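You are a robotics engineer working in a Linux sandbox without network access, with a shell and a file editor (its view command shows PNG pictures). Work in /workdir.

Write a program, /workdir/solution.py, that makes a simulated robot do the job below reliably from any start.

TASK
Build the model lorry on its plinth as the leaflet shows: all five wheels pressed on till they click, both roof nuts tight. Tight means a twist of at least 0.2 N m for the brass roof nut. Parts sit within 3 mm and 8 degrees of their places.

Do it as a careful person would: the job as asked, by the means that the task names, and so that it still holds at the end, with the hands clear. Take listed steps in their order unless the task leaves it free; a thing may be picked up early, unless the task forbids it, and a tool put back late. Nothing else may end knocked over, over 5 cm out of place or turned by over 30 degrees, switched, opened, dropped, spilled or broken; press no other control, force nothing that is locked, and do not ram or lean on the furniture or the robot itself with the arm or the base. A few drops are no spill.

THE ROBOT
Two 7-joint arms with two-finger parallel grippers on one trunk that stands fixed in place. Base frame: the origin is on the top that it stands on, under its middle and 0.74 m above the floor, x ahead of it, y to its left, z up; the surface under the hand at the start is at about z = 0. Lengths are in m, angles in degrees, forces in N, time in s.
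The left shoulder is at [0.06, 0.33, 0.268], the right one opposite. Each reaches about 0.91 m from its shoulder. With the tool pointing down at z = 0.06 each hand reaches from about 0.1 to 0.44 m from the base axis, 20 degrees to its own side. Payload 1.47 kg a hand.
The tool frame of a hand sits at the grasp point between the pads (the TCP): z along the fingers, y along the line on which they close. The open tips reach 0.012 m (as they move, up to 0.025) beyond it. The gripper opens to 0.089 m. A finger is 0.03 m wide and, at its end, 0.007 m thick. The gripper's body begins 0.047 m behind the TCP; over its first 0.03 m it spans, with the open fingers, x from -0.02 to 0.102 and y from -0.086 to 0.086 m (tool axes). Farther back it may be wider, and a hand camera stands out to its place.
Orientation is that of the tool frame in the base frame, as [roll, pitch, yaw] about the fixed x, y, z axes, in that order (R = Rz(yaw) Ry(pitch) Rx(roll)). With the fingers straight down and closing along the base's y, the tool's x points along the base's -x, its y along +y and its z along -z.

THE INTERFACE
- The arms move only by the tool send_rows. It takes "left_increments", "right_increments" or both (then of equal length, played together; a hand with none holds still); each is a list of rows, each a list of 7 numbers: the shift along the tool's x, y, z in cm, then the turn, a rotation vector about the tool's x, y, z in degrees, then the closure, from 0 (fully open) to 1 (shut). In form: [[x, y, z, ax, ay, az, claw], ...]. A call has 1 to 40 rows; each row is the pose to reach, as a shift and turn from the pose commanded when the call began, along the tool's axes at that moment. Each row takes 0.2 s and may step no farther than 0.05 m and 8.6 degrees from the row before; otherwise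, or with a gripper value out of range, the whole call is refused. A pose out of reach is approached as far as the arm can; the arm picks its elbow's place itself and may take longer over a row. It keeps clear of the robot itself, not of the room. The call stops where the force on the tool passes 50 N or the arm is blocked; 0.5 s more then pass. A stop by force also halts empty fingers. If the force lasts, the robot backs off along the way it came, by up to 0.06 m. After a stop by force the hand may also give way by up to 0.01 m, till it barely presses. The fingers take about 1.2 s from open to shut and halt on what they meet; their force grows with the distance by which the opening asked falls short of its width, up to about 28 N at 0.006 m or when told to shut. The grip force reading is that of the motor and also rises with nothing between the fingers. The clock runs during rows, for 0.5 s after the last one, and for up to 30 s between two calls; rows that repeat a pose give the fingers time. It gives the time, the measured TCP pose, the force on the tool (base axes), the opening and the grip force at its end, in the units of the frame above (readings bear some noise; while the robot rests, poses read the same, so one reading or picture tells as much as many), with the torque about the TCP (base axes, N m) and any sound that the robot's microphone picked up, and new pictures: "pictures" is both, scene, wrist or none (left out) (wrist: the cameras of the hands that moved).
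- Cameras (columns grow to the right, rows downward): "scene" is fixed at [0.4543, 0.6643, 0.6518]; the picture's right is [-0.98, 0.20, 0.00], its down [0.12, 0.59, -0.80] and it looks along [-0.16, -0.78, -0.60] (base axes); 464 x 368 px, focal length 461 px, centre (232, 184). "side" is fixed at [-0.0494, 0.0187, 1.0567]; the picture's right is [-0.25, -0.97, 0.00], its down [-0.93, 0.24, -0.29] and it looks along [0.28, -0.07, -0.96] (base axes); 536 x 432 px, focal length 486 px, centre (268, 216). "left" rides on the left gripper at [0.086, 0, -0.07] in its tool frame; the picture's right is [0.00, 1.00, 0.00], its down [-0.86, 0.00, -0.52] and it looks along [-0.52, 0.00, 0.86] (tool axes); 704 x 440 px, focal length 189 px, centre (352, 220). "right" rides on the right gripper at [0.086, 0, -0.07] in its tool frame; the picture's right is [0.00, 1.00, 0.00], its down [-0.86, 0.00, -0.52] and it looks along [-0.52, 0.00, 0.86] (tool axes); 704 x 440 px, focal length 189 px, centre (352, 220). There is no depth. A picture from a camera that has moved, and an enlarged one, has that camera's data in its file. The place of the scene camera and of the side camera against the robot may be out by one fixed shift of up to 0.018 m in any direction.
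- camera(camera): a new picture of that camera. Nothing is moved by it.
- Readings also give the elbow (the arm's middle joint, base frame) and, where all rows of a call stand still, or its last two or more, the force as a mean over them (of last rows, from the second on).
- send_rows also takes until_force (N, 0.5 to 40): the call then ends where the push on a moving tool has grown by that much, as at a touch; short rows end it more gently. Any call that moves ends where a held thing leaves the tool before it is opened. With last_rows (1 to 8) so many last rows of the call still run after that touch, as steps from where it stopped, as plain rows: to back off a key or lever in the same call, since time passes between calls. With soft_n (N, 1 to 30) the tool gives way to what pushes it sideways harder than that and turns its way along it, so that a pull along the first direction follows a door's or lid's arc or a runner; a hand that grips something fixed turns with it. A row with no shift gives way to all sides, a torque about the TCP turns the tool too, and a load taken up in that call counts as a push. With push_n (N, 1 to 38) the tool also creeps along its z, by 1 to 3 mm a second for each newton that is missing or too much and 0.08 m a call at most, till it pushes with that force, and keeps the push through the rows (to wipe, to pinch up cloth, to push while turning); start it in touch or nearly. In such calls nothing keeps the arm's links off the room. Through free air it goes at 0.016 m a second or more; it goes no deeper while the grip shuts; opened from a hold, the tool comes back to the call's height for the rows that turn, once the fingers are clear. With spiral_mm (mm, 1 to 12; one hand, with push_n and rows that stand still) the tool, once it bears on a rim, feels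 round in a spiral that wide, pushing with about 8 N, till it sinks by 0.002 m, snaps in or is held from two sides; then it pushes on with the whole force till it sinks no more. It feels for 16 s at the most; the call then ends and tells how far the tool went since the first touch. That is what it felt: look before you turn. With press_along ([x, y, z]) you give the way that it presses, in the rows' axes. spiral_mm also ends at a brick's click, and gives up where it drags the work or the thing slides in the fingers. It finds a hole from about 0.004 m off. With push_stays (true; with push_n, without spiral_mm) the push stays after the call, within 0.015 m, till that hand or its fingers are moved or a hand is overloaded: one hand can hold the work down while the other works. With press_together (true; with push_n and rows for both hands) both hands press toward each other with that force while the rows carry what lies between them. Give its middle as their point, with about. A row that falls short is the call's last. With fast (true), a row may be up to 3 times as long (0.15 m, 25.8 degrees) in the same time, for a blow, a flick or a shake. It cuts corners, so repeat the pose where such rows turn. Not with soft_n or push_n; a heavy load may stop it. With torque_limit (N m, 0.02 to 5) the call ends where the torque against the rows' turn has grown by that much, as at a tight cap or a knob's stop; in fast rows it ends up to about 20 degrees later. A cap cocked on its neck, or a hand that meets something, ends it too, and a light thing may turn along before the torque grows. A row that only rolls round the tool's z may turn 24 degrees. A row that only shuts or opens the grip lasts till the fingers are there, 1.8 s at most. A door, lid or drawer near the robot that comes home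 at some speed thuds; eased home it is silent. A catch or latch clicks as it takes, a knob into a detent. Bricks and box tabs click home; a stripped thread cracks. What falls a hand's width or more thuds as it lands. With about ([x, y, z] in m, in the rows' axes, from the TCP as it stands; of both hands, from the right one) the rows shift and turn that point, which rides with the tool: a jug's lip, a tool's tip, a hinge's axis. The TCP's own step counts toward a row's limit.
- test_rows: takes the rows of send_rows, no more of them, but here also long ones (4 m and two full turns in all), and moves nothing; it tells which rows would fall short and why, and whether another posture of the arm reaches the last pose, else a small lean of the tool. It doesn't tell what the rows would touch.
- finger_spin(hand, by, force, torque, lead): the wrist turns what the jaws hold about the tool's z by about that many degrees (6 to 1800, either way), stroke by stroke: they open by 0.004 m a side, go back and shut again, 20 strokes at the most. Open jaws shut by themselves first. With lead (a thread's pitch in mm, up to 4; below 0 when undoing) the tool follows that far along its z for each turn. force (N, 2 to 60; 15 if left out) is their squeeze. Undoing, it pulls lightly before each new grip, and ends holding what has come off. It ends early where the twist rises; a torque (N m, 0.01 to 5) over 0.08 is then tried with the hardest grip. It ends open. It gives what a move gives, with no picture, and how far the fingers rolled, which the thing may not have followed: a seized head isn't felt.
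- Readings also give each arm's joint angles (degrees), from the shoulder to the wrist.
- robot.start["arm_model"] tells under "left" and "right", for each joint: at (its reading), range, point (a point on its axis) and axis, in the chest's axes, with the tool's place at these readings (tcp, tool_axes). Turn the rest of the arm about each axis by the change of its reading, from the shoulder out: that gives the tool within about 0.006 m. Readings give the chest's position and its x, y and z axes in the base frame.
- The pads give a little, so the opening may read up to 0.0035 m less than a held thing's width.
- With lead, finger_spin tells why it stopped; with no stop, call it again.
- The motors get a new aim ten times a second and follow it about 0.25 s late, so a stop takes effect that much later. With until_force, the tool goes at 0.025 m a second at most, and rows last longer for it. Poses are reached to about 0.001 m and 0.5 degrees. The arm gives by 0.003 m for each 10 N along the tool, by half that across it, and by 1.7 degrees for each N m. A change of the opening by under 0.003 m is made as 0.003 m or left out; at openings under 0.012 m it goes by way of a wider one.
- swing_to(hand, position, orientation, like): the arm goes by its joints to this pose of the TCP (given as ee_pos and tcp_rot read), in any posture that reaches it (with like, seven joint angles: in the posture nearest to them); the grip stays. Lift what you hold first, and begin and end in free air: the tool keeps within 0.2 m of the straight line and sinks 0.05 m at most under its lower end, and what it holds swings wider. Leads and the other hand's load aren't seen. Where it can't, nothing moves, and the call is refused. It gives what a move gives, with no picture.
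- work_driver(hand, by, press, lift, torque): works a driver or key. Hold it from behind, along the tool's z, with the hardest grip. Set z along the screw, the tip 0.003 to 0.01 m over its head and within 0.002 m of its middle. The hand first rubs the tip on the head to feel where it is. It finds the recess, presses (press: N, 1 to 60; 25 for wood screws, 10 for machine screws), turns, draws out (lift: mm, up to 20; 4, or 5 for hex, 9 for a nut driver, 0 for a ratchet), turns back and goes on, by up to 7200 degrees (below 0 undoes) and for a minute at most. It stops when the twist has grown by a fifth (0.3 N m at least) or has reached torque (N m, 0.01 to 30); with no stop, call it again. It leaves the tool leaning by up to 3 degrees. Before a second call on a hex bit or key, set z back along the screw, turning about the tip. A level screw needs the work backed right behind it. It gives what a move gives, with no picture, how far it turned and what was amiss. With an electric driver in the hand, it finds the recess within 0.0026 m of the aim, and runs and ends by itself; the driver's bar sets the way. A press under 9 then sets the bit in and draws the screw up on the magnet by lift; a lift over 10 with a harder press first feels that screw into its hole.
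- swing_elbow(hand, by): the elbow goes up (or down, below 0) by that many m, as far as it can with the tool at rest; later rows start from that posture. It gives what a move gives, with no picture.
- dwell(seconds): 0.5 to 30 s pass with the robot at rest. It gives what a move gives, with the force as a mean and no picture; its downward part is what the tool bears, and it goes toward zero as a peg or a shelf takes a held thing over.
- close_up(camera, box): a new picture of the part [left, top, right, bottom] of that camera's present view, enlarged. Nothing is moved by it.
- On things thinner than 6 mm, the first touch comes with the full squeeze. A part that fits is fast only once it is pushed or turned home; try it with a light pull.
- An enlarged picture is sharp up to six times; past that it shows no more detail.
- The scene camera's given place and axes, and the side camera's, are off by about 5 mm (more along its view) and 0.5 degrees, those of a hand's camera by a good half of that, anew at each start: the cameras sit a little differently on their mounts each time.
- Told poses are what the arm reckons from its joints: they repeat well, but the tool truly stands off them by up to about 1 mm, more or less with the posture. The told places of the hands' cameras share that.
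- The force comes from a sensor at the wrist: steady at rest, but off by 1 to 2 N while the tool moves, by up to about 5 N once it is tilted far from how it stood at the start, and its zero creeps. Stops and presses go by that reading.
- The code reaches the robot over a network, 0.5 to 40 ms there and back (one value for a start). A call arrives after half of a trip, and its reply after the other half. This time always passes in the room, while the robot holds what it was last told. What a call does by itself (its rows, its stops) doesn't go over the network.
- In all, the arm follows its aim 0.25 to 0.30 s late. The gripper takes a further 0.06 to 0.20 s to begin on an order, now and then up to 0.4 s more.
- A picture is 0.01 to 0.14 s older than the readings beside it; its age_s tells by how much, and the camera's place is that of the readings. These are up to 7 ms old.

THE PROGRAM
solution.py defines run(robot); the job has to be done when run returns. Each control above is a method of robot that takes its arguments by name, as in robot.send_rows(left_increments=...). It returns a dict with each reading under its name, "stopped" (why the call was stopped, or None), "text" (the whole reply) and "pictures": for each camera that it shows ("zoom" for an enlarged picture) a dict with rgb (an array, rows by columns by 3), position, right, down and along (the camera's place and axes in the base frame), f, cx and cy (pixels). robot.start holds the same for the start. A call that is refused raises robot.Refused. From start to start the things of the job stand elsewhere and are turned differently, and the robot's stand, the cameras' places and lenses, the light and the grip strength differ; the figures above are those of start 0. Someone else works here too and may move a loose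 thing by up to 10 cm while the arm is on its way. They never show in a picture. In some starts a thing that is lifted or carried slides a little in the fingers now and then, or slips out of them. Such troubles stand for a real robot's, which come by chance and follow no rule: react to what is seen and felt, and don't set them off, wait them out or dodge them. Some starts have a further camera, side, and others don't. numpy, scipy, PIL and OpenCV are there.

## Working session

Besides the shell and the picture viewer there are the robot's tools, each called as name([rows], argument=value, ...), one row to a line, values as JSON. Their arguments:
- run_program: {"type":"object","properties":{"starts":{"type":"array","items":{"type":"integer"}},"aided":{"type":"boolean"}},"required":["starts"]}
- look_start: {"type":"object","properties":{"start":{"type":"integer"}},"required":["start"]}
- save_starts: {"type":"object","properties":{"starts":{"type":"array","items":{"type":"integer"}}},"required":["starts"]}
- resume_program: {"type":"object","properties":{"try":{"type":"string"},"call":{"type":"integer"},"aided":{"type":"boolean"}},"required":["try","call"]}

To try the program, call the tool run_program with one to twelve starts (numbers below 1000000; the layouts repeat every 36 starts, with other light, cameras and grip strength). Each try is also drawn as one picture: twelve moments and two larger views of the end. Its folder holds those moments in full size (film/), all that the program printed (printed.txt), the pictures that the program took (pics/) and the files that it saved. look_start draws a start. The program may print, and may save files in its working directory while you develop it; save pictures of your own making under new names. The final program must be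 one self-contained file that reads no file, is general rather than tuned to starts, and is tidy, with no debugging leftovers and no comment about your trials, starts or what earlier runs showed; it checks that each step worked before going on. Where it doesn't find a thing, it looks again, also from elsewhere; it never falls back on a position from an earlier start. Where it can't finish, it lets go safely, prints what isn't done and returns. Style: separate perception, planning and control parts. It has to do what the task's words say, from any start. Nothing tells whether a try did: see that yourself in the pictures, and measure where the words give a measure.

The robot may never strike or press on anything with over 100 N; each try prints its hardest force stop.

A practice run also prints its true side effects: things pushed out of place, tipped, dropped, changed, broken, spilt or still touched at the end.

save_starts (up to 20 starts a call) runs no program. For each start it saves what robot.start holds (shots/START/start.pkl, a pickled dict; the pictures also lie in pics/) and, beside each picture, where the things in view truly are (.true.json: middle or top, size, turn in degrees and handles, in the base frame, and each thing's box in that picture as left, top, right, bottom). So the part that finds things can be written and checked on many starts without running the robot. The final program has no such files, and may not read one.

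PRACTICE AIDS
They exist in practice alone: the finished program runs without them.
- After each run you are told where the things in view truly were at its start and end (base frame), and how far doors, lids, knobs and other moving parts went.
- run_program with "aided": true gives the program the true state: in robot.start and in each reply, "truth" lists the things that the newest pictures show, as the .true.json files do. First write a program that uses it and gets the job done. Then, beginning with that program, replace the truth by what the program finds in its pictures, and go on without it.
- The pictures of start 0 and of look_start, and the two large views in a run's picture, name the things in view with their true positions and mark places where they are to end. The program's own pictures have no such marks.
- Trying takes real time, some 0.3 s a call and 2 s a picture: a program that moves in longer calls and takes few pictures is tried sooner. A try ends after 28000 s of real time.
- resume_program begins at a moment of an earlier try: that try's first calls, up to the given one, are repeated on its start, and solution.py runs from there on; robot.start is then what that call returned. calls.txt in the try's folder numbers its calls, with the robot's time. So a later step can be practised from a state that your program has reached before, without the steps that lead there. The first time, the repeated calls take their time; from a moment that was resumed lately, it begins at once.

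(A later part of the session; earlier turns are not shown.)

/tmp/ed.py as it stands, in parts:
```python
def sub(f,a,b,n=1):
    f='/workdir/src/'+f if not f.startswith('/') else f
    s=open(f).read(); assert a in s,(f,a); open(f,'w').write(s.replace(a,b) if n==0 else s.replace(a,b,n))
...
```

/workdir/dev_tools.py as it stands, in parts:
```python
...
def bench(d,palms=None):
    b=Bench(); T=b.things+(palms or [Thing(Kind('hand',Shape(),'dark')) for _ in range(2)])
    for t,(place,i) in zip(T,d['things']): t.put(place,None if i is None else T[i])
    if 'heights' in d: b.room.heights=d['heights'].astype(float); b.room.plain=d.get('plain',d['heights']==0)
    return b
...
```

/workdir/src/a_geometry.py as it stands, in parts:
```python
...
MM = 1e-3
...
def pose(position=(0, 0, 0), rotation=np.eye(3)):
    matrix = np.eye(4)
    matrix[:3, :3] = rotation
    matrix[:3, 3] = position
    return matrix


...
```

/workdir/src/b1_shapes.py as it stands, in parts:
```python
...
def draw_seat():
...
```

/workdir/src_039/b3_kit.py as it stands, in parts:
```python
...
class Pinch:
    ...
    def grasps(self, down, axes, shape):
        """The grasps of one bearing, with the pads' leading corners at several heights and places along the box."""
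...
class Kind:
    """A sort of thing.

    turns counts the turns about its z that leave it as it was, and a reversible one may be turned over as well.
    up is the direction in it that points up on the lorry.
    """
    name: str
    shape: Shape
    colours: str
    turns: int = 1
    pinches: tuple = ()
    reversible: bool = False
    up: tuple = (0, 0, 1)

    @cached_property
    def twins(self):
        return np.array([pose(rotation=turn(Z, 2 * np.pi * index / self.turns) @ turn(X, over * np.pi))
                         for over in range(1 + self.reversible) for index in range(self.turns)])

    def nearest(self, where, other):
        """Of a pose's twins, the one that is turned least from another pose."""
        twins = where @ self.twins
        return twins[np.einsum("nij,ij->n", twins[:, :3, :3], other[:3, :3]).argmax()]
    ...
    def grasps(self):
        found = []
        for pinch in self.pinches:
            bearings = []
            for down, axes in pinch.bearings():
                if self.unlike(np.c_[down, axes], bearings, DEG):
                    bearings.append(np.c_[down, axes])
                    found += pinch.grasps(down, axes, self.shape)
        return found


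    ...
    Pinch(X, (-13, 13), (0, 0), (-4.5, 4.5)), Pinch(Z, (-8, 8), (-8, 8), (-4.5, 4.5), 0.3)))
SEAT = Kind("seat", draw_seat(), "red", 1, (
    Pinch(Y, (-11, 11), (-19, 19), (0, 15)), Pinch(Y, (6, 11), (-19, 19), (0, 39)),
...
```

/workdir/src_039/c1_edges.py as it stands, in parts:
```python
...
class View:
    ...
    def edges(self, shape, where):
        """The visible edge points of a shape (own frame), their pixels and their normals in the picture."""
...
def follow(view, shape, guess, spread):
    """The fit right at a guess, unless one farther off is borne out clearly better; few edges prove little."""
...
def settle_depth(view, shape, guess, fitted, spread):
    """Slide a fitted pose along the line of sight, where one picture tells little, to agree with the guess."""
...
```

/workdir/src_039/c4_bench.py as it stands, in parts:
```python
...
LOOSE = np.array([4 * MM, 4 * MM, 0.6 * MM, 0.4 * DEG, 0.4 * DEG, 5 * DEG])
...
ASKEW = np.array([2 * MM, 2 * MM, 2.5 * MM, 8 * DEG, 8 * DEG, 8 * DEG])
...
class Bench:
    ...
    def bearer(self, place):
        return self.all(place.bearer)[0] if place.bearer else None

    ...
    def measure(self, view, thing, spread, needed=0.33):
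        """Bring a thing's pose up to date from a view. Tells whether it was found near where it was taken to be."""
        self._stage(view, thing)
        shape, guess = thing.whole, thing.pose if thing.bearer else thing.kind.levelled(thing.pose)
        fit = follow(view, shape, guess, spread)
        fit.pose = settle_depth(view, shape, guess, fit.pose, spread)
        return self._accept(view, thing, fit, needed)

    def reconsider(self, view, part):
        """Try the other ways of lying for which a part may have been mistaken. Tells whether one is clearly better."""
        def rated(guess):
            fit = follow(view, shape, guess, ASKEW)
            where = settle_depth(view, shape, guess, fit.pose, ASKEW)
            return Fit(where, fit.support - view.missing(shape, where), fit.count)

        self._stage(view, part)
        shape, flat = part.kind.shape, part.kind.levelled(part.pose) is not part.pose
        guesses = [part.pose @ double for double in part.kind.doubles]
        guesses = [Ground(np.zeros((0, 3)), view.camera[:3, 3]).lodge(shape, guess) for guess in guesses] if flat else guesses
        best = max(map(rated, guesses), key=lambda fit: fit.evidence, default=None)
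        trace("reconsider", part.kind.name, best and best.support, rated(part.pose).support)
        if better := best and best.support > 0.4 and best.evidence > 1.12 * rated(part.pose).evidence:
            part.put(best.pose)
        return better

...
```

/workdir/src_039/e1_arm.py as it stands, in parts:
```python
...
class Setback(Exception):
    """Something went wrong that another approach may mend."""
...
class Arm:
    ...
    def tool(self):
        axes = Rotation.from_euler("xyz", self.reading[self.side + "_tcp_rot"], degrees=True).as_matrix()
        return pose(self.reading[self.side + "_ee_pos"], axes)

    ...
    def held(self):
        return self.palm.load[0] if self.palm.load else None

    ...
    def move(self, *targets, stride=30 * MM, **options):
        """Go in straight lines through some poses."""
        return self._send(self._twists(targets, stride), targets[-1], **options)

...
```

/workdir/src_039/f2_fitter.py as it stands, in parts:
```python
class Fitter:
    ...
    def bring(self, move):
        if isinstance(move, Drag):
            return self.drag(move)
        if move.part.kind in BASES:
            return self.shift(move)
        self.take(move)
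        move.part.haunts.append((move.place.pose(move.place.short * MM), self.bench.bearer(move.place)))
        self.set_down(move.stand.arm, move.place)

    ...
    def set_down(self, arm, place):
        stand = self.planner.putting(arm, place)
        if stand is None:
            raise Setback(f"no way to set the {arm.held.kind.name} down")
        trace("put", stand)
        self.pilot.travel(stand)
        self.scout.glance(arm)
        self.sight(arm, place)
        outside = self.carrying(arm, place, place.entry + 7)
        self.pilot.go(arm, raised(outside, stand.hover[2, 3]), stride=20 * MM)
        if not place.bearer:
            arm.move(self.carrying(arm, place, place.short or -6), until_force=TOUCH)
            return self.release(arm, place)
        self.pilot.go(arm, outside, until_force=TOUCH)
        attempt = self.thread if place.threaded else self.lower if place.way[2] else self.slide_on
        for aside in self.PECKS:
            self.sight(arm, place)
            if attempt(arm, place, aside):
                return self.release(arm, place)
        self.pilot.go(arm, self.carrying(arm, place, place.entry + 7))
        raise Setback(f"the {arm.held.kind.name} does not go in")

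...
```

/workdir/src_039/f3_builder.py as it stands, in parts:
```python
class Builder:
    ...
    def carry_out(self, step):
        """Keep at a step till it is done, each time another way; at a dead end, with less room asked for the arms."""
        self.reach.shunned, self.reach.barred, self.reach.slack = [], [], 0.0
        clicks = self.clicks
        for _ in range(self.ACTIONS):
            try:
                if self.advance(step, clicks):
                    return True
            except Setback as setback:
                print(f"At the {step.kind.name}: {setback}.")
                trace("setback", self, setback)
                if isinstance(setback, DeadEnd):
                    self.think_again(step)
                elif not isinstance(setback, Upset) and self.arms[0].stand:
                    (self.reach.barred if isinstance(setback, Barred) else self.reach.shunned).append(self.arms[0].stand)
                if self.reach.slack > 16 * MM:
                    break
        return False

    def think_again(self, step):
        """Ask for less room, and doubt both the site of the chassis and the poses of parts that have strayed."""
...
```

View /workdir/v/m.png

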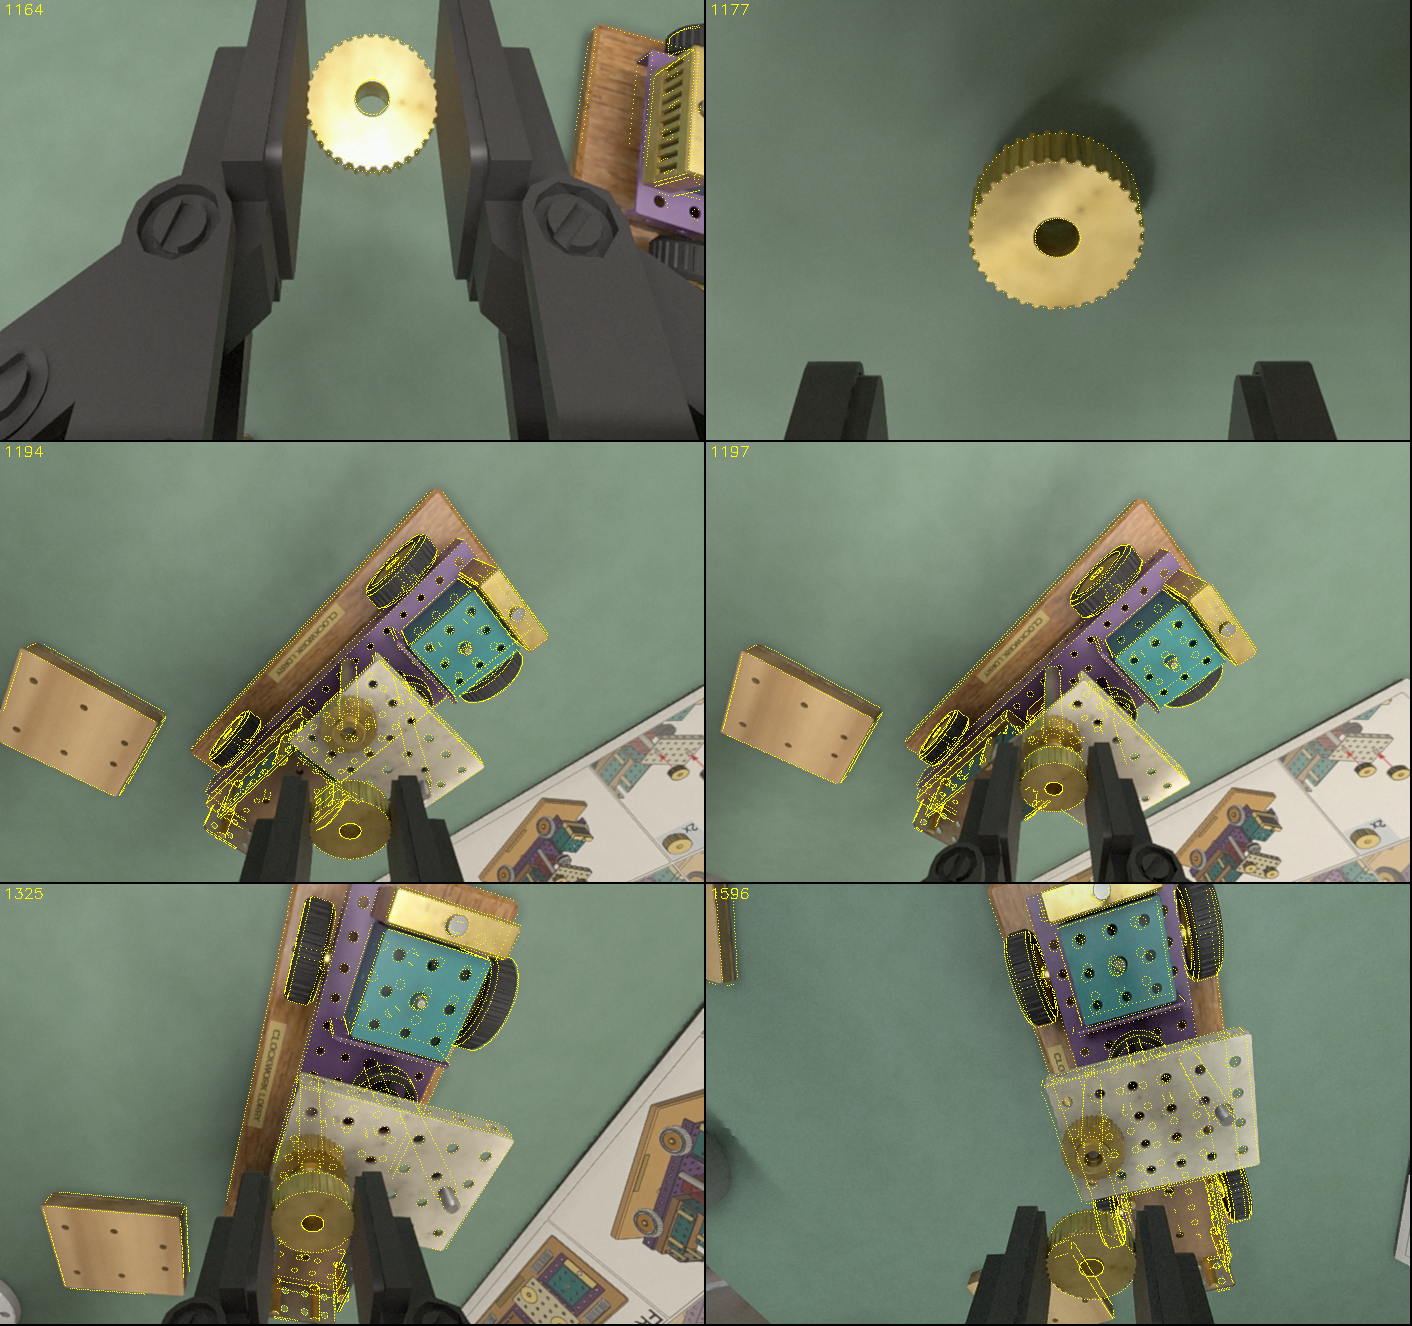

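```bash
cd /workdir; awk '$1>=960 && $1<1104' runs/039_start301/log.txt | grep -v "measure chassis" | cut -c1-150 | tail -72; cat src/e1_arm.py
```

```text
960   pull -0.4 164.8
961   pull -0.30000000000000004 165.7
962   pull -0.30000000000000004 166.5
963   pull 0.0 167.6
966     measure nut s 0.42 m 0.000 c 0.98 [ 0.   0.2  0.  -0.1 -0.2  0. ] 
968     out 11.0 aside 0.7 turn 0.4 F [ 0.6 -0.9  1. ] touch
969   pull 4.1 165.0
970     out 9.8 aside 1.9 turn 0.4 F [-1.5 -3.   2.6] 
971   pull 2.2 163.8
972   pull -0.10000000000000003 164.89999999999998
973   pull -0.30000000000000004 165.7
974   pull -0.4 166.8
975   pull -0.10000000000000003 167.7
978     measure nut s 0.42 m 0.000 c 0.97 [-0.1 -0.2  0.1  0.2  0.1 -0. ] 
980     out 11.5 aside 1.3 turn 0.3 F [ 0.7 -0.1  0.9] touch
981   pull 4.6000000000000005 164.89999999999998
982     out 10.0 aside 2.8 turn 0.3 F [1.4 0.3 0. ] 
983   pull -0.4 164.1
984   pull -0.2 165.1
985   pull 0.0 166.3
986   pull -0.30000000000000004 167.2
987   pull 0.19999999999999998 167.8
990     measure nut s 0.35 m 0.000 c 0.97 [ 0.1 -0.   0.3 -0.  -0.1  0. ] 
992     out 11.6 aside 1.4 turn 0.1 F [ 1.4 -0.7  0.9] touch
993   pull 3.9000000000000004 165.0
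994    ! send_rows stopped in row 19 (right hand): the held thing left the tool; the commanded pose is now the measured one None
994 SETBACK the nut slipped from the right hand
995    ! send_rows stopped in row 3 (right hand): the held thing left the tool; the commanded pose is now the measured one None
1000     measure nut s 0.21 m 0.000 c 0.98 [ 1.2 -0.1 -0.  -1.7 -4.4 -0. ] 
1001   identify 0.65 nut [324.  24.  99.] [ 1.  0. -0.] |
1001   plan nut [330.  24.  98.] to TABLE [213.   6.   9.] w 13.0 tip [13. -3.  6.] total 2.06 right lean 3 [ 53   0   0 120   2  62 144] cost 0.03 re
1007   reconsider nut 0.33956639797574273 0.43135991731579676
1007     measure nut s 0.43 m 0.000 c 0.15 [ 0.8  1.5 -0.4 -0.1 -0.6 -1.5] 
1007 SETBACK the nut is not where it was
1012     measure nut s 0.33 m 0.009 c 0.46 [ 0.4 -0.1  0.   0.   0.1 -0.6] 
1016     measure nut s 0.26 m 0.045 c 0.38 [ 0.9  0.2 -0.  -0.  -0.2  3. ] 
1019     measure nut s 0.29 m 0.000 c 0.06 [-0.   0.  -0.  -0.  -0.3  0.6] 
1025     measure nut s 0.08 m 0.658 c 0.10 [ 1.6 -1.  -0.   0.   0.  -0.7] 
1026   identify 0.49 nut [177.  44.  13.] [ 0.7  0.7 -0.1] |
1026   plan nut [ 555. -313.    6.] to TABLE [313. 163.   0.] w 24.2 tip [  0. -10.  18.] total 5.08 right lean 60 [ -15   -5    0  141   87   49 -127
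1031   forgot nut
1031 SETBACK the nut has been moved
1039     measure nut s 0.02 m 1.000 c 0.02 [-0.4  0.2 -0.   0.   0.   0.8] 
1040   identify 0.43 nut [ -71. -115.    8.] [0.6 0.6 0.5] |
1044     measure nut s 0.02 m 1.000 c 0.02 [-0.  -0.   0.  -0.   0.  -0.9] 
1052     measure nut s 0.02 m 1.000 c 0.02 [-0.2  0.4 -0.  -0.  -0.  -0.7] 
1057     measure nut s 0.01 m 1.000 c 0.02 [ 0.9 -0.4 -0.   0.   0.   0.2] 
1062     measure nut s 0.02 m 1.000 c 0.02 [-0.1 -0.   0.   0.   0.   0.3] 
1066   identify 0.29 nut [556.  57.  15.] [ 0.7  0.7 -0.3] |
1072     measure nut s 0.03 m 1.000 c 0.02 [ 0.5 -0.2 -0.  -0.  -0.  -0.4] 
1075     measure nut s 0.00 m 0.000 c 0.50 [0. 0. 0. 0. 0. 0.] 
1079     measure nut s 0.04 m 1.000 c 0.02 [-0.8 -1.2 -0.   0.  -0.   0.3] 
1086     measure nut s 0.01 m 1.000 c 0.02 [ 0.5  0.2 -0.  -0.  -0.  -0.2] 
1094     measure nut s 0.04 m 1.000 c 0.02 [-0.3 -0.3 -0.  -0.  -0.   0.1] 


# ======================================================================================
# Control
# ======================================================================================

TOUCH = 4.0


class Setback(Exception):
    """Something went wrong that another approach may mend."""


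class Upset(Setback):
    """A thing is not where it was, through no fault of the approach."""


class Barred(Setback):
    """An arm cannot get to the stand that was planned."""


class DeadEnd(Setback):
    """No plan is to be found as things stand."""


class Arm:
    """One arm with its gripper and its camera."""

    def __init__(self, robot, side):
        self.robot = robot
        self.side = side
        self.chain = Chain(robot.start, side)
        self.whole_picture = robot.start["pictures"][side]
        self.reading = robot.start
        self.aim = self.tool
        self.claw = 0.0
        self.mount = CAMERA
        self.calibrated = False
        self.clicks = 0
        self.stand = None
        self.grasp = None
        self.palm = Thing(Kind("hand", Shape(), "dark"))
        self.palm.put(self.tool)

    @property
    def tool(self):
        axes = Rotation.from_euler("xyz", self.reading[self.side + "_tcp_rot"], degrees=True).as_matrix()
        return pose(self.reading[self.side + "_ee_pos"], axes)

    @property
    def posture(self):
        return np.array(self.reading[self.side + "_joint angles"]) * DEG * self.chain.senses

    @property
    def opening(self):
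        return self.reading[self.side + "_grip_width"]

    @property
    def force(self):
        return np.array(self.reading[self.side + "_wrist_force"])

    @property
    def held(self):
        return self.palm.load[0] if self.palm.load else None

    @property
    def wrist(self):
        """The way that the wrist has to stay turned: with a load, as it was when that was taken up."""
        return Chain.wrist(self.stand.above) if self.held else 0

    def _note(self, reply, aim):
        """Keep a reply, and the pose from which the robot will count the next rows. Tells why it stopped, if it did."""
        self.reading = reply
        self.palm.put(self.tool)
        self.clicks += "snap" in str(reply.get("heard"))
        self.aim = self.tool if reply["stopped"] or gap(aim, self.tool)[0] > 12 * MM else aim
        part = self.held
        if part and ("left the tool" in str(reply["stopped"]) or self.opening < self.grasp.width - 6 * MM):
            part.lose()
            raise Upset(f"the {part.kind.name} slipped from the {self.side} hand")
        return reply["stopped"]

    def _rows(self, twists):
        rows = [[*map(float, twist[:3] * 100), *map(float, twist[3:] / DEG), self.claw] for twist in twists]
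        return {self.side + "_increments": rows}

    def _send(self, twists, aim, **options):
        return self._note(self.robot.send_rows(**self._rows(twists), **options), aim)

    def _twists(self, targets, stride):
        twists = [np.zeros(6)]
        for target in targets:
            leg = to_twist(inverse(self.aim) @ target) - twists[-1]
            count = np.ceil(max(np.linalg.norm(leg[:3]) / stride, np.linalg.norm(leg[3:]) / (8 * DEG), 1))
            twists += list(twists[-1] + np.linspace(0, 1, min(int(count), 40 // len(targets)) + 1)[1:, None] * leg)
        return twists[1:]

    def reaches(self, *targets):
        return "short by" not in self.robot.test_rows(**self._rows(self._twists(targets, 30 * MM)))["text"]

    def move(self, *targets, stride=30 * MM, **options):
        """Go in straight lines through some poses."""
        return self._send(self._twists(targets, stride), targets[-1], **options)

    def roll(self, angle, stride=23 * DEG, **options):
        """Turn about the fingers' axis."""
        twists = np.linspace(0, angle, int(abs(angle) / stride) + 2)[1:, None] * np.eye(6)[5]
        return self._send(twists, self.aim @ from_twist(twists[-1]), **options)

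    def stay(self, rows):
        return self._send(np.zeros((rows, 6)), self.aim)

    def swing(self, posture):
        target = self.chain.forward(posture[None])[0][0]
        angles = Rotation.from_matrix(target[:3, :3]).as_euler("xyz", degrees=True)
        reply = self.robot.swing_to(hand=self.side, position=target[:3, 3].tolist(), orientation=angles.tolist(),
                                    like=(posture * self.chain.senses / DEG).tolist())
        return self._note(reply, target)

    def grip(self, opening):
        self.claw = float(np.clip(1 - opening / FULL_OPENING, 0, 1))
        self.stay(2)

    def closes_on(self, width):
        """Shut the fingers. Tells whether they met something that wide."""
        self.grip(0)
        trace("grip", self, width)
        return max(width - 4 * MM, 0.2 * MM) < self.opening < width + 2 * MM

    def _view(self, picture):
        return View(picture["rgb"], self.tool @ self.mount, picture["f"], (picture["cx"] - 0.5, picture["cy"] - 0.5),
                    (draw_hand(round(self.opening, 4)), self.tool))

    def look(self):
        return self._view(self.robot.camera(camera=self.side)["pictures"][self.side])

    def look_at(self, points):
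        """An enlarged picture that takes in the points."""
        whole = self.whole_picture
        size = np.array(whole["rgb"].shape[1::-1])
        local = carry(inverse(self.tool @ self.mount), points)
        pixels = (whole["cx"], whole["cy"]) + whole["f"] * local[:, :2] / np.maximum(local[:, 2:], 0.01)
        low, high = np.clip([pixels.min(0), pixels.max(0)], 0, size)
        half = size / 2 * np.clip(((high - low) / size).max(), 1 / 6, 1)
        middle = np.clip((low + high) / 2, half, size - half)
        box = np.rint(np.r_[middle - half, middle + half]).astype(int).tolist()
        return self._view(self.robot.close_up(camera=self.side, box=box)["pictures"]["zoom"])

    def calibrate(self):
        """Learn how the camera sits, from a close look at the empty fingers."""
        self.grip(50 * MM)
        tip = tip_reach(self.opening)
        view = self.look_at(carry(self.tool, cuboid((0, 0, tip - 0.018), (0.02, 0.039, 0.022))))
        fit = find_mount(view, self.tool, self.opening)
        trace("mount", fit)
        if fit.support > 0.7:
            self.mount, self.calibrated = fit.pose, True


class Pilot:
    """Gets the arms about, one at a time; the one at work is first in the list."""

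    def __init__(self, arms, reach):
        self.arms = arms
        self.reach = reach

    @staticmethod
    def go(arm, *targets, **options):
        """A move in straight lines that has to arrive."""
        stopped = arm.move(*targets, **options)
        if gap(arm.tool, targets[-1])[0] > 3 * MM:
            raise Setback(f"the {arm.side} hand did not arrive: {stopped}")

    @staticmethod
    def rise(arm):
        """Leave the work straight upward, then by the way that the hand came."""
        level, retreat = TRAVEL_LEVEL, np.zeros(3)
        if arm.stand:
            level, retreat = arm.stand.hover[2, 3], (arm.stand.gate - arm.stand.tool)[:3, 3] * [1, 1, 0]
        gate = raised(shifted(arm.aim, retreat), TRAVEL_LEVEL)
        for _ in range(3):
            if arm.tool[2, 3] < TRAVEL_LEVEL - 0.01:
                arm.move(raised(arm.aim, level), gate)

    def fly(self, arm, goal):
        """Swing an arm to a posture. Where the robot refuses a leg, a route that begins otherwise is sought."""
        refused = []
        for _ in range(5):
            routes = (route for route in Router(self.reach, arm, goal).routes()
                      if not any(np.allclose(leg, route[0], atol=2 * DEG) for leg in refused))
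            try:
                for leg in next(routes):
                    self._swing(arm, leg)
                return
            except arm.robot.Refused:
                refused.append(leg)
            except StopIteration:
                break
        raise Barred(f"no way for the {arm.side} arm")

    def _swing(self, arm, posture):
        """One leg of a route. A load that has to tilt on the way is carried in shorter ones."""
        try:
            stopped = arm.swing(posture)
        except arm.robot.Refused:
            if not arm.held or np.abs(posture - arm.posture).max() < 20 * DEG:
                raise
            self._swing(arm, (arm.posture + posture) / 2)
            return self._swing(arm, posture)
        if stopped:
            raise Setback(f"the {arm.side} arm was stopped: {stopped}")

    def park(self, arm):
        self.rise(arm)
        parked = arm.chain.parked(arm.posture, bool(arm.held))
        if np.abs(arm.posture - parked)[:6].max() > 15 * DEG:
            self.fly(arm, parked)

    def travel(self, stand):
        """Bring an arm to the gate of a stand, with the other one out of the way."""
        arm = stand.arm
        self.arms.sort(key=lambda each: each is not arm)
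        self.park(self.arms[1])
        self.rise(arm)
        arm.stand = stand
        if np.abs(arm.posture - stand.above).max() > 2 * DEG:
            self.fly(arm, stand.above)
        if stand.tool[2, 3] < TRAVEL_LEVEL and not arm.reaches(stand.hover, stand.tool):
            raise Barred(f"the {arm.side} hand cannot get down there")
```

```bash
cd /workdir; awk '$1>=495 && $1<720' runs/039_start304/log.txt | cut -c1-170 | awk 'NR<42 || NR>135'; OMP_NUM_THREADS=1 timeout 500 python -m exp.show 039_start304 507 517 520 561 657 690 693 696
```

```text
497     measure chassis s 0.58 m 0.000 c 0.42 [-0.3 -0.8 -1.  -0.1  0.5  0.1] 
500   pressed 0 6.5
501    ! send_rows stopped in row 12 (right hand): the force on the tool changed by as much as was asked; the commanded pose now  snap
501   pressed 1 7.1
502 STEP 8 seat clock 661.4 real 1493
502   plan seat [492.  82.  20.] to chassis w 38.0 tip [16.  0.  4.] total 0.39 left lean 0 [-31   5   0 115   0  61 126] cost 0.05 ret 0.00 sweep 0
511     measure seat s 0.39 m 0.000 c 0.75 [ 1.8 -0.4 -0.   0.1 -0.2 -0.2] 
514     grip 37.9 (38.0) 26.6
515   put left lean 0 [-68 -27   0 146   0  61  21] cost 0.04 ret 0.00 sweep 0
522     measure seat s 0.60 m 0.000 c 0.91 [-0.1  3.4 -9.1 -7.2 -0.2  0.1] 
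522     measure chassis s 0.61 m 0.000 c 0.71 [ 0.  -0.   0.2 -0.1  0.2  0.2] 
525     measure seat s 0.50 m 0.000 c 0.91 [ 0.  -0.2 -0.  -0.3  0.   0. ] 
525     measure chassis s 0.65 m 0.000 c 0.79 [ 0.6  0.4 -0.3 -0.   0.  -0. ] 
525     out 17.0 aside 0.8 turn 0.3 F [-0.2  0.3 -0.3] 
527     out 5.7 aside 0.4 turn 0.2 F [-0.3  0.4  0.4] touch
529     measure seat s 0.42 m 0.000 c 0.93 [-0.  -0.   0.1  0.5  0.   0. ] 
529     measure chassis s 0.65 m 0.000 c 0.70 [-0.2 -0.1  0.3  0.2 -0.   0.1] 
529     out 8.6 aside 0.4 turn 0.2 F [-0.3  0.5 -0.3] 
531     out 5.6 aside 0.5 turn 0.3 F [-0.3  0.4  0.3] touch
533     measure seat s 0.45 m 0.000 c 0.93 [-0.   0.2 -0.2 -0.3  0.  -0.1] 
533     measure chassis s 0.65 m 0.000 c 0.74 [ 0.2  0.4  0.3  0.1  0.  -0. ] 
533     out 8.4 aside 0.8 turn 0.3 F [-0.3  0.9 -0.5] 
535     out 5.2 aside 1.1 turn 0.3 F [-0.4  0.3  0.5] touch
537     measure seat s 0.46 m 0.000 c 0.93 [ 0. -0.  0. -0.  0. -0.] 
537     measure chassis s 0.65 m 0.000 c 0.70 [-0.1 -0.2 -0.2  0.  -0.   0. ] 
537     out 8.4 aside 0.8 turn 0.3 F [-0.3  0.5 -0.2] 
539     out 5.5 aside 1.6 turn 0.3 F [0.  0.4 0.4] touch
541     measure seat s 0.52 m 0.000 c 0.92 [ 0.1 -0.6  0.3  0.4  0.   0. ] 
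541     measure chassis s 0.65 m 0.000 c 0.71 [ 0.  -0.2 -0.2 -0.   0.1  0.1] 
541     out 8.7 aside 1.5 turn 0.7 F [-0.1  0.4 -0.4] 
543     out 5.8 aside 1.7 turn 0.7 F [-0.3  0.4  0.3] touch
545     measure seat s 0.52 m 0.000 c 0.92 [ 0.   0.3 -0.1  0.1 -0.1  0. ] 
545     measure chassis s 0.66 m 0.000 c 0.72 [-0.   0.2  0.1  0.   0.  -0. ] 
545     out 9.0 aside 1.1 turn 0.7 F [-0.1  0.5 -0.4] 
547     out 5.6 aside 1.1 turn 0.5 F [-0.3  0.6  0.5] touch
549     measure seat s 0.48 m 0.000 c 0.91 [-0.1  0.2 -0.2 -0.3  0.  -0.1] 
549     measure chassis s 0.63 m 0.000 c 0.74 [ 0.1 -0.1 -0.  -0.1 -0.1  0. ] 
549     out 8.8 aside 1.5 turn 0.7 F [-0.1  0.6 -0.5] 
551     out 5.5 aside 2.1 turn 0.3 F [-0.4  0.7  0.5] touch
553     measure seat s 0.51 m 0.000 c 0.93 [ 0.  -0.2  0.2  0.3 -0.   0.1] 
553     measure chassis s 0.64 m 0.000 c 0.72 [ 0.2 -0.   0.1 -0.   0.  -0.1] 
657     measure seat s 0.43 m 0.000 c 0.92 [ 0.1  0.4 -0.   0.4  0.  -0. ] 
657     measure chassis s 0.67 m 0.000 c 0.76 [ 0.  -0.  -0.3 -0.1  0.  -0. ] 
657     out 10.3 aside 2.6 turn 0.4 F [-0.3  0.4 -0.4] 
659     out 7.4 aside 2.1 turn 0.3 F [-0.1  0.6  0.1] touch
661 SETBACK the seat does not go in
661   put left lean 0 [-51  11   0 106   0  63 -51] cost 0.02 ret 0.00 sweep 0
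667     measure seat s 0.44 m 0.000 c 0.92 [-2.1 -0.   0.4  0.  -0.5 -0. ] 
672     measure seat s 0.50 m 0.000 c 0.77 [ 6.7 -1.  -0.   0.   0.3 -0. ] 
672   released out -0.0 aside 6.8 turn 0.4
672   plan seat [382. -76.  20.] to chassis w 6.9 tip [ 9.  0. 20.] total 0.54 left lean 0 [-51  11   0 106   0  63  39] cost 0.03 ret 0.00 sweep 0
679     measure seat s 0.58 m 0.000 c 0.75 [-2.   0.8 -0.   0.6  0.6  0.4] 
682     grip 6.9 (6.9) 28.1
683   put left lean 0 [-67 -28   0 147   0  62 111] cost 0.03 ret 0.00 sweep 0
689     measure seat s 0.40 m 0.000 c 0.73 [-0.9  0.3  0.1  0.2 -0.2  0.1] 
689     measure chassis s 0.58 m 0.000 c 0.63 [-0.3  1.3  0.1  0.1  0.5 -0.1] 
692     measure seat s 0.43 m 0.000 c 0.77 [ 0.4 -0.2 -1.2 -0.1 -0.3 -0.2] 
692     measure chassis s 0.54 m 0.000 c 0.64 [ 0.3 -0.8 -0.  -0.  -0.2  0.1] 
692     out 16.0 aside 0.5 turn 0.1 F [-0.2  0.5 -0.2] 
694     out -0.4 aside 0.3 turn 0.0 F [-0.5  0.7  0.4] touch
697     measure chassis s 0.54 m 0.000 c 0.51 [-0.2  0.2 -0.2  0.2 -0.3  0.1] 
697     measure seat s 0.49 m 0.000 c 0.78 [ 0.3 -0.1 -0.8  0.1 -1.   0.2] 
697   released out -0.8 aside 0.5 turn 1.0
697 STEP 9 load bed clock 866.6 real 1972
697   plan load bed [ 109. -183.   25.] to chassis w 56.9 tip [-29.   0.   8.] total 2.49 left lean 15 [-81  -5   0 130   6  40 160] cost 1.63 ret 0.06 sweep 0
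704   reconsider load bed -0.13666226722781039 0.7123074053658348
704     measure load bed s 0.71 m 0.000 c 0.92 [ 0.5 -0.5  0.1 -0.1 -0.2  0.3] 
707     grip 56.8 (56.9) 28.5
708   put left lean 15 [-72  -9   0 128   4  75  15] cost 0.51 ret 0.00 sweep 0
714     measure load bed s 0.70 m 0.000 c 0.90 [-0.   1.2 -0.4 -0.1  0.2  0.2] 
714     measure chassis s 0.58 m 0.000 c 0.67 [-0.4 -0.7  0.1 -0.   0.2  0.1] 
717     measure load bed s 0.72 m 0.000 c 0.92 [ 0.1 -0.5  0.3 -0.1  0.1  0. ] 
717     measure chassis s 0.53 m 0.000 c 0.65 [ 0.5 -0.3 -0.2 -0.1 -0.1 -0.1] 
717     out 17.4 aside 0.4 turn 0.3 F [ 0.1  0.5 -0.9] 
719     out 8.0 aside 0.2 turn 0.3 F [ 0.   0.8 -1.1] touch
```

```bash
cd /workdir; OMP_NUM_THREADS=1 timeout 500 python -m exp.show 039_start304 511 522 525 529 667 672; grep -n "def draw_seat" -A16 src/b1_shapes.py
```

```text
95:def draw_seat():
96-    shape = Shape(1.0)
97-    shape.box((-12, 12), (-19, 19), (0, 16), bevel=1.28, trim=2)
98-    shape.box((5.1, 12), (-19, 19), (16, 40.3), bevel=1.28, trim=2)
99-    for side in (-1, 1):
100-        shape.ring((-2.9, side * 11, 16), 2.95)
101-    return shape
102-
103-
104-def draw_bed():
105-    shape = Shape(1.2)
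106-    shape.box((-50.9, 50.9), (-28.45, 28.45), (0, 11.9))
107-    shape.box((-50.1, -48.5), (-25.3, 25.3), (11.9, 50), trim=2)
108-    for side in (-1, 1):
109-        for x, y in ((side * 18, 0), (-31.4, side * 23), (19.4, side * 23), (44, side * 12.7)):
110-            shape.ring((x, y, 11.9), 2.6)
111-        for y, z in itertools.product(grid(4), 31 + grid(3)):
```

View /workdir/v/m.png

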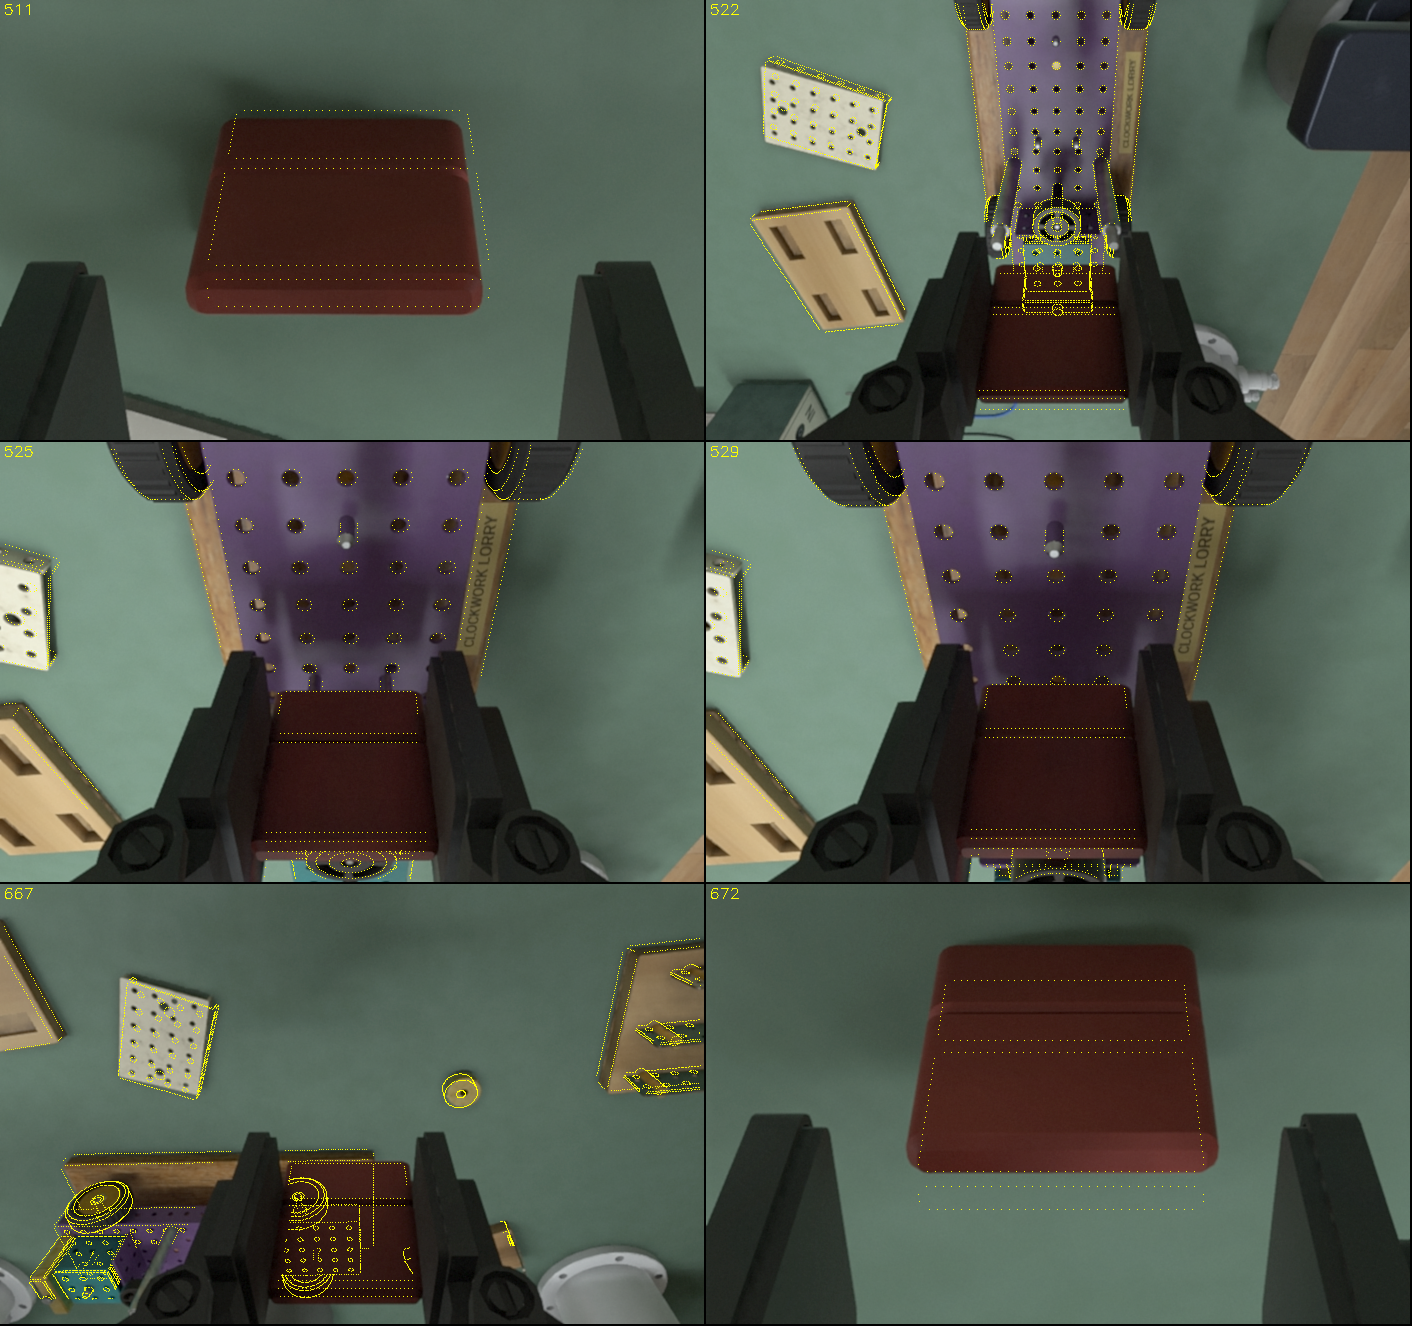

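```bash
cd /workdir; python - <<'E'
from ed import *
sub('b3_kit.py',"""    up is the direction in it that points up on the lorry.
""","""    up is the direction in it that points up on the lorry, and from its plain side a camera sees too few edges.
""")
sub('b3_kit.py',"""    up: tuple = (0, 0, 1)
""","""    up: tuple = (0, 0, 1)
    plain_side: tuple = (0, 0, 0)
""")
sub('b3_kit.py',"""                    found += pinch.grasps(down, axes, self.shape)
        return found""","""                    found += pinch.grasps(down, axes, self.shape)
        return [replace(grasp, flaw=grasp.flaw + 0.4 * max(grasp.tool[:3, 0] @ self.plain_side, 0)) for grasp in found]""")
sub('b3_kit.py',"""SEAT = Kind("seat", draw_seat(), "red", 1, (""","""SEAT = Kind("seat", draw_seat(), "red", 1, plain_side=(1, 0, 0), pinches=(""")
sub('e1_arm.py','''class DeadEnd(Setback):''','''class Misfit(Setback):
    """A part will not go into its place as it is held."""


class DeadEnd(Setback):''')
sub('f2_fitter.py','raise Setback(f"the {arm.held.kind.name} does not go in")','raise Misfit(f"the {arm.held.kind.name} does not go in")')
sub('f2_fitter.py',"""        move.part.haunts.append((move.place.pose(move.place.short * MM), self.bench.bearer(move.place)))
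""","""        if not move.place.rough:
            move.part.haunts.append((move.place.pose(move.place.short * MM), self.bench.bearer(move.place)))
""")
sub('f3_builder.py',"""                if isinstance(setback, DeadEnd):
                    self.think_again(step)
""","""                if isinstance(setback, DeadEnd):
                    self.think_again(step)
                elif isinstance(setback, Misfit):
                    self.tries_in_hand = max(self.tries_in_hand, 2)
""")
sub('c4_bench.py',"""            fit = follow(view, shape, guess, ASKEW)
            where = settle_depth(view, shape, guess, fit.pose, ASKEW)""","""            fit = follow(view, shape, guess, spread)
            where = settle_depth(view, shape, guess, fit.pose, spread)""")
sub('c4_bench.py',"""        guesses = [part.pose @ double for double in part.kind.doubles]
""","""        spread = np.maximum(ASKEW, LOOSE)
        guesses = [part.pose @ double for double in part.kind.doubles]
""")
E
./mk.sh exp/j0.py; cat exp/rum.py; cat exp/replay.py; cat exp/feas.py; sed -n 1,30p src/a_geometry.py
```

```text
"""rum.py run kind first last [x y z]: replay the rummaging on the close views of a run"""
from lab import *
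import solution as S, dev_tools as D
run,name,a,b=sys.argv[1],sys.argv[2],int(sys.argv[3]),int(sys.argv[4]); ims=[]
def tr(tag,*x):
    if tag=='identify':
        for t,f in x[0].items(): print('    %.2f'%f.support,(carry(f.pose,t.kind.shape.middle)/MM).round(),f.pose[2,:3].round(2),end='')
S.trace=tr
for v in views(run,lambda d:a<=d['call']<=b):
    B=D.bench(v.d['state'],[Thing(Kind('hand',Shape(),'dark')) for _ in range(2)])
    parts=[t for t in B.lost if t.kind.name.startswith(name)]
    if not parts: continue
    p=parts[0]; p.last_seen=np.eye(4); B.room.heights[:]=0; t0=time.time(); print(v.d['call'],'f%.0f'%v.focal,end=' ')
    if v.focal<200: print('signs',[ (v.on_level(v.project(f.mean(0)),.01)[:2]/MM).round().tolist() for f in B.signs(v,p.kind)],end='')
    else:
        B.rummage(v,p)
        if p.mounting is not None: ims.append(overlay(bgr(v),v,p.kind.shape,p.pose))
    print(' %.1fs'%(time.time()-t0))
if ims: tile(ims[:6],2)
from lab import *
import solution
def tr(tag,*a):
    if tag=='identify':
        r=sorted(((round(float(f.support),2),t.kind.name) for t,f in a[0].items()),reverse=True)[:2]
        if r and r[0][0]>.2: print('   ',cur,r)
    else: print(tag,a)
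solution.trace=tr
b=Bench(); t0=time.time()
for v in views(sys.argv[1]):
    cur=v.d['call']
    if 'zoom' in v.name:
        if abs(v.d['opening']-.05)>1 or b.lost: b.identify(v)
    else: b.forget_moved(v); print(cur,'frames',len(b.strangers(v)),round(time.time()-t0,1))
print('lost',[t.kind.name for t in b.lost],round(time.time()-t0,1))
for t in b.placed: print(t.kind.name,(t.middle*1000).round(1),round(heading(t.pose)/DEG,1))
from lab import *
import dev_tools as D
def short(s): return s.arm.side[0]+('%.0f'%(np.arccos(min(1,-s.tool[2,2]))/DEG) if s.tool[2,2]>-.999 else '')+('f' if abs(s.above[4])>2 else '')+('^' if np.hypot(*(s.gate-s.tool)[:2,3])>.01 else '')
def check(b,tag,verbose=False):
    out=[]; t0=time.time(); B=b.bench; B.level()
    for step in b.remaining:
        b.reach.slack=0
        for k in range(9):
            t1=time.time()
            try: m=b.mend_site() or b.fetching(step)
            except DeadEnd:
                b.reach.slack+=5*MM; out.append('[bolder]')
                if b.reach.slack<.016: continue
                out.append('[NO %s]'%step.kind.name); p=[t for t in B.all(step.kind) if t not in b.fitted.values()][0]; p.put(step.pose(),B.bearer(step)); b.fitted[step]=p; break
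            if isinstance(m,Drag): out.append('DRAG'); m.part.put(shifted(m.part.pose,m.way)); continue
            if verbose: print('  ',m.part.kind.name,short(m.stand),'w %.1f'%(m.grasp.width/MM),'tip',(carry(m.grasp.tool,tip_reach(m.grasp.width)*Z)/MM).round(),'flaw %.2f cost %.2f'%(m.grasp.flaw,m.cost),'%.1fs'%(time.time()-t1))
            if m.part.kind in BASES:
                d=m.place.pose()[:3,3]-m.part.pose[:3,3]; out.append('SHIFT-%s(%.0f,%.0f,%.0f %s)'%(m.part.kind.name[:4],d[0]/MM,d[1]/MM,heading(m.place.pose()@inverse(m.part.pose))/DEG,short(m.stand)))
            else: out.append(('' if m.part.kind is step.kind else m.part.kind.name[:4].upper()+':')+short(m.stand)+('' if m.place is step else '>slot' if m.place.bearer else '>table')+('(%.1f)'%m.cost if m.cost>2 else ''))
            if time.time()-t1>25: out.append('<%.0fs>'%(time.time()-t1))
            b.arms.sort(key=lambda a:a is not m.stand.arm); m.part.put(m.place.pose(),B.bearer(m.place))
            if m.place.rough:
                out[-1]+='~%d'%m.place.short; kd=m.part.kind; w=m.part.pose
                r=kd.rests[0] if kd.levelled(w) is w else kd.levelled(w); m.part.put(slid(r,w))
            if m.place is step: b.fitted[step]=m.part; break
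        f={WHEEL:b.planner.squeezing,STEERING_WHEEL:b.planner.pressing,NUT:b.planner.screwing}.get(step.kind)
        if f:
            s=f(step)
            if not s: out.append('[FAST]')
            elif s.cost>1.5 or 0<s.sweep<4: out.append('{%s %.1f %.0f}'%(short(s),s.cost,s.sweep/DEG))
    print(tag,' '.join(out),'%.0fs'%(time.time()-t0),flush=True)
if __name__=='__main__':
  for a in sys.argv[1:]:
    if a!='-v': check(D.from_truth(int(a)) if a.isdigit() else D.builder(a,min((k for k in D.states(a) if k!='end'),default='end')),a,'-v' in sys.argv)
"""Builds the model lorry shown on the leaflet with a two-armed robot.

The file is laid out as: geometry, the kit, perception, planning, control and the job itself.
Lengths are in metres and angles in radians, except in the kit's drawings, which are in millimetres.
"""
import heapq
import itertools
from collections import Counter
from contextlib import contextmanager
from dataclasses import dataclass, field, replace
from functools import cached_property, lru_cache

import cv2
import numpy as np
from scipy import ndimage
from scipy.spatial import ConvexHull
from scipy.spatial.transform import Rotation

# ======================================================================================
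# Geometry
# ======================================================================================

MM = 1e-3
DEG = np.pi / 180
X, Y, Z = np.eye(3)


def pose(position=(0, 0, 0), rotation=np.eye(3)):
    matrix = np.eye(4)
    matrix[:3, :3] = rotation
```

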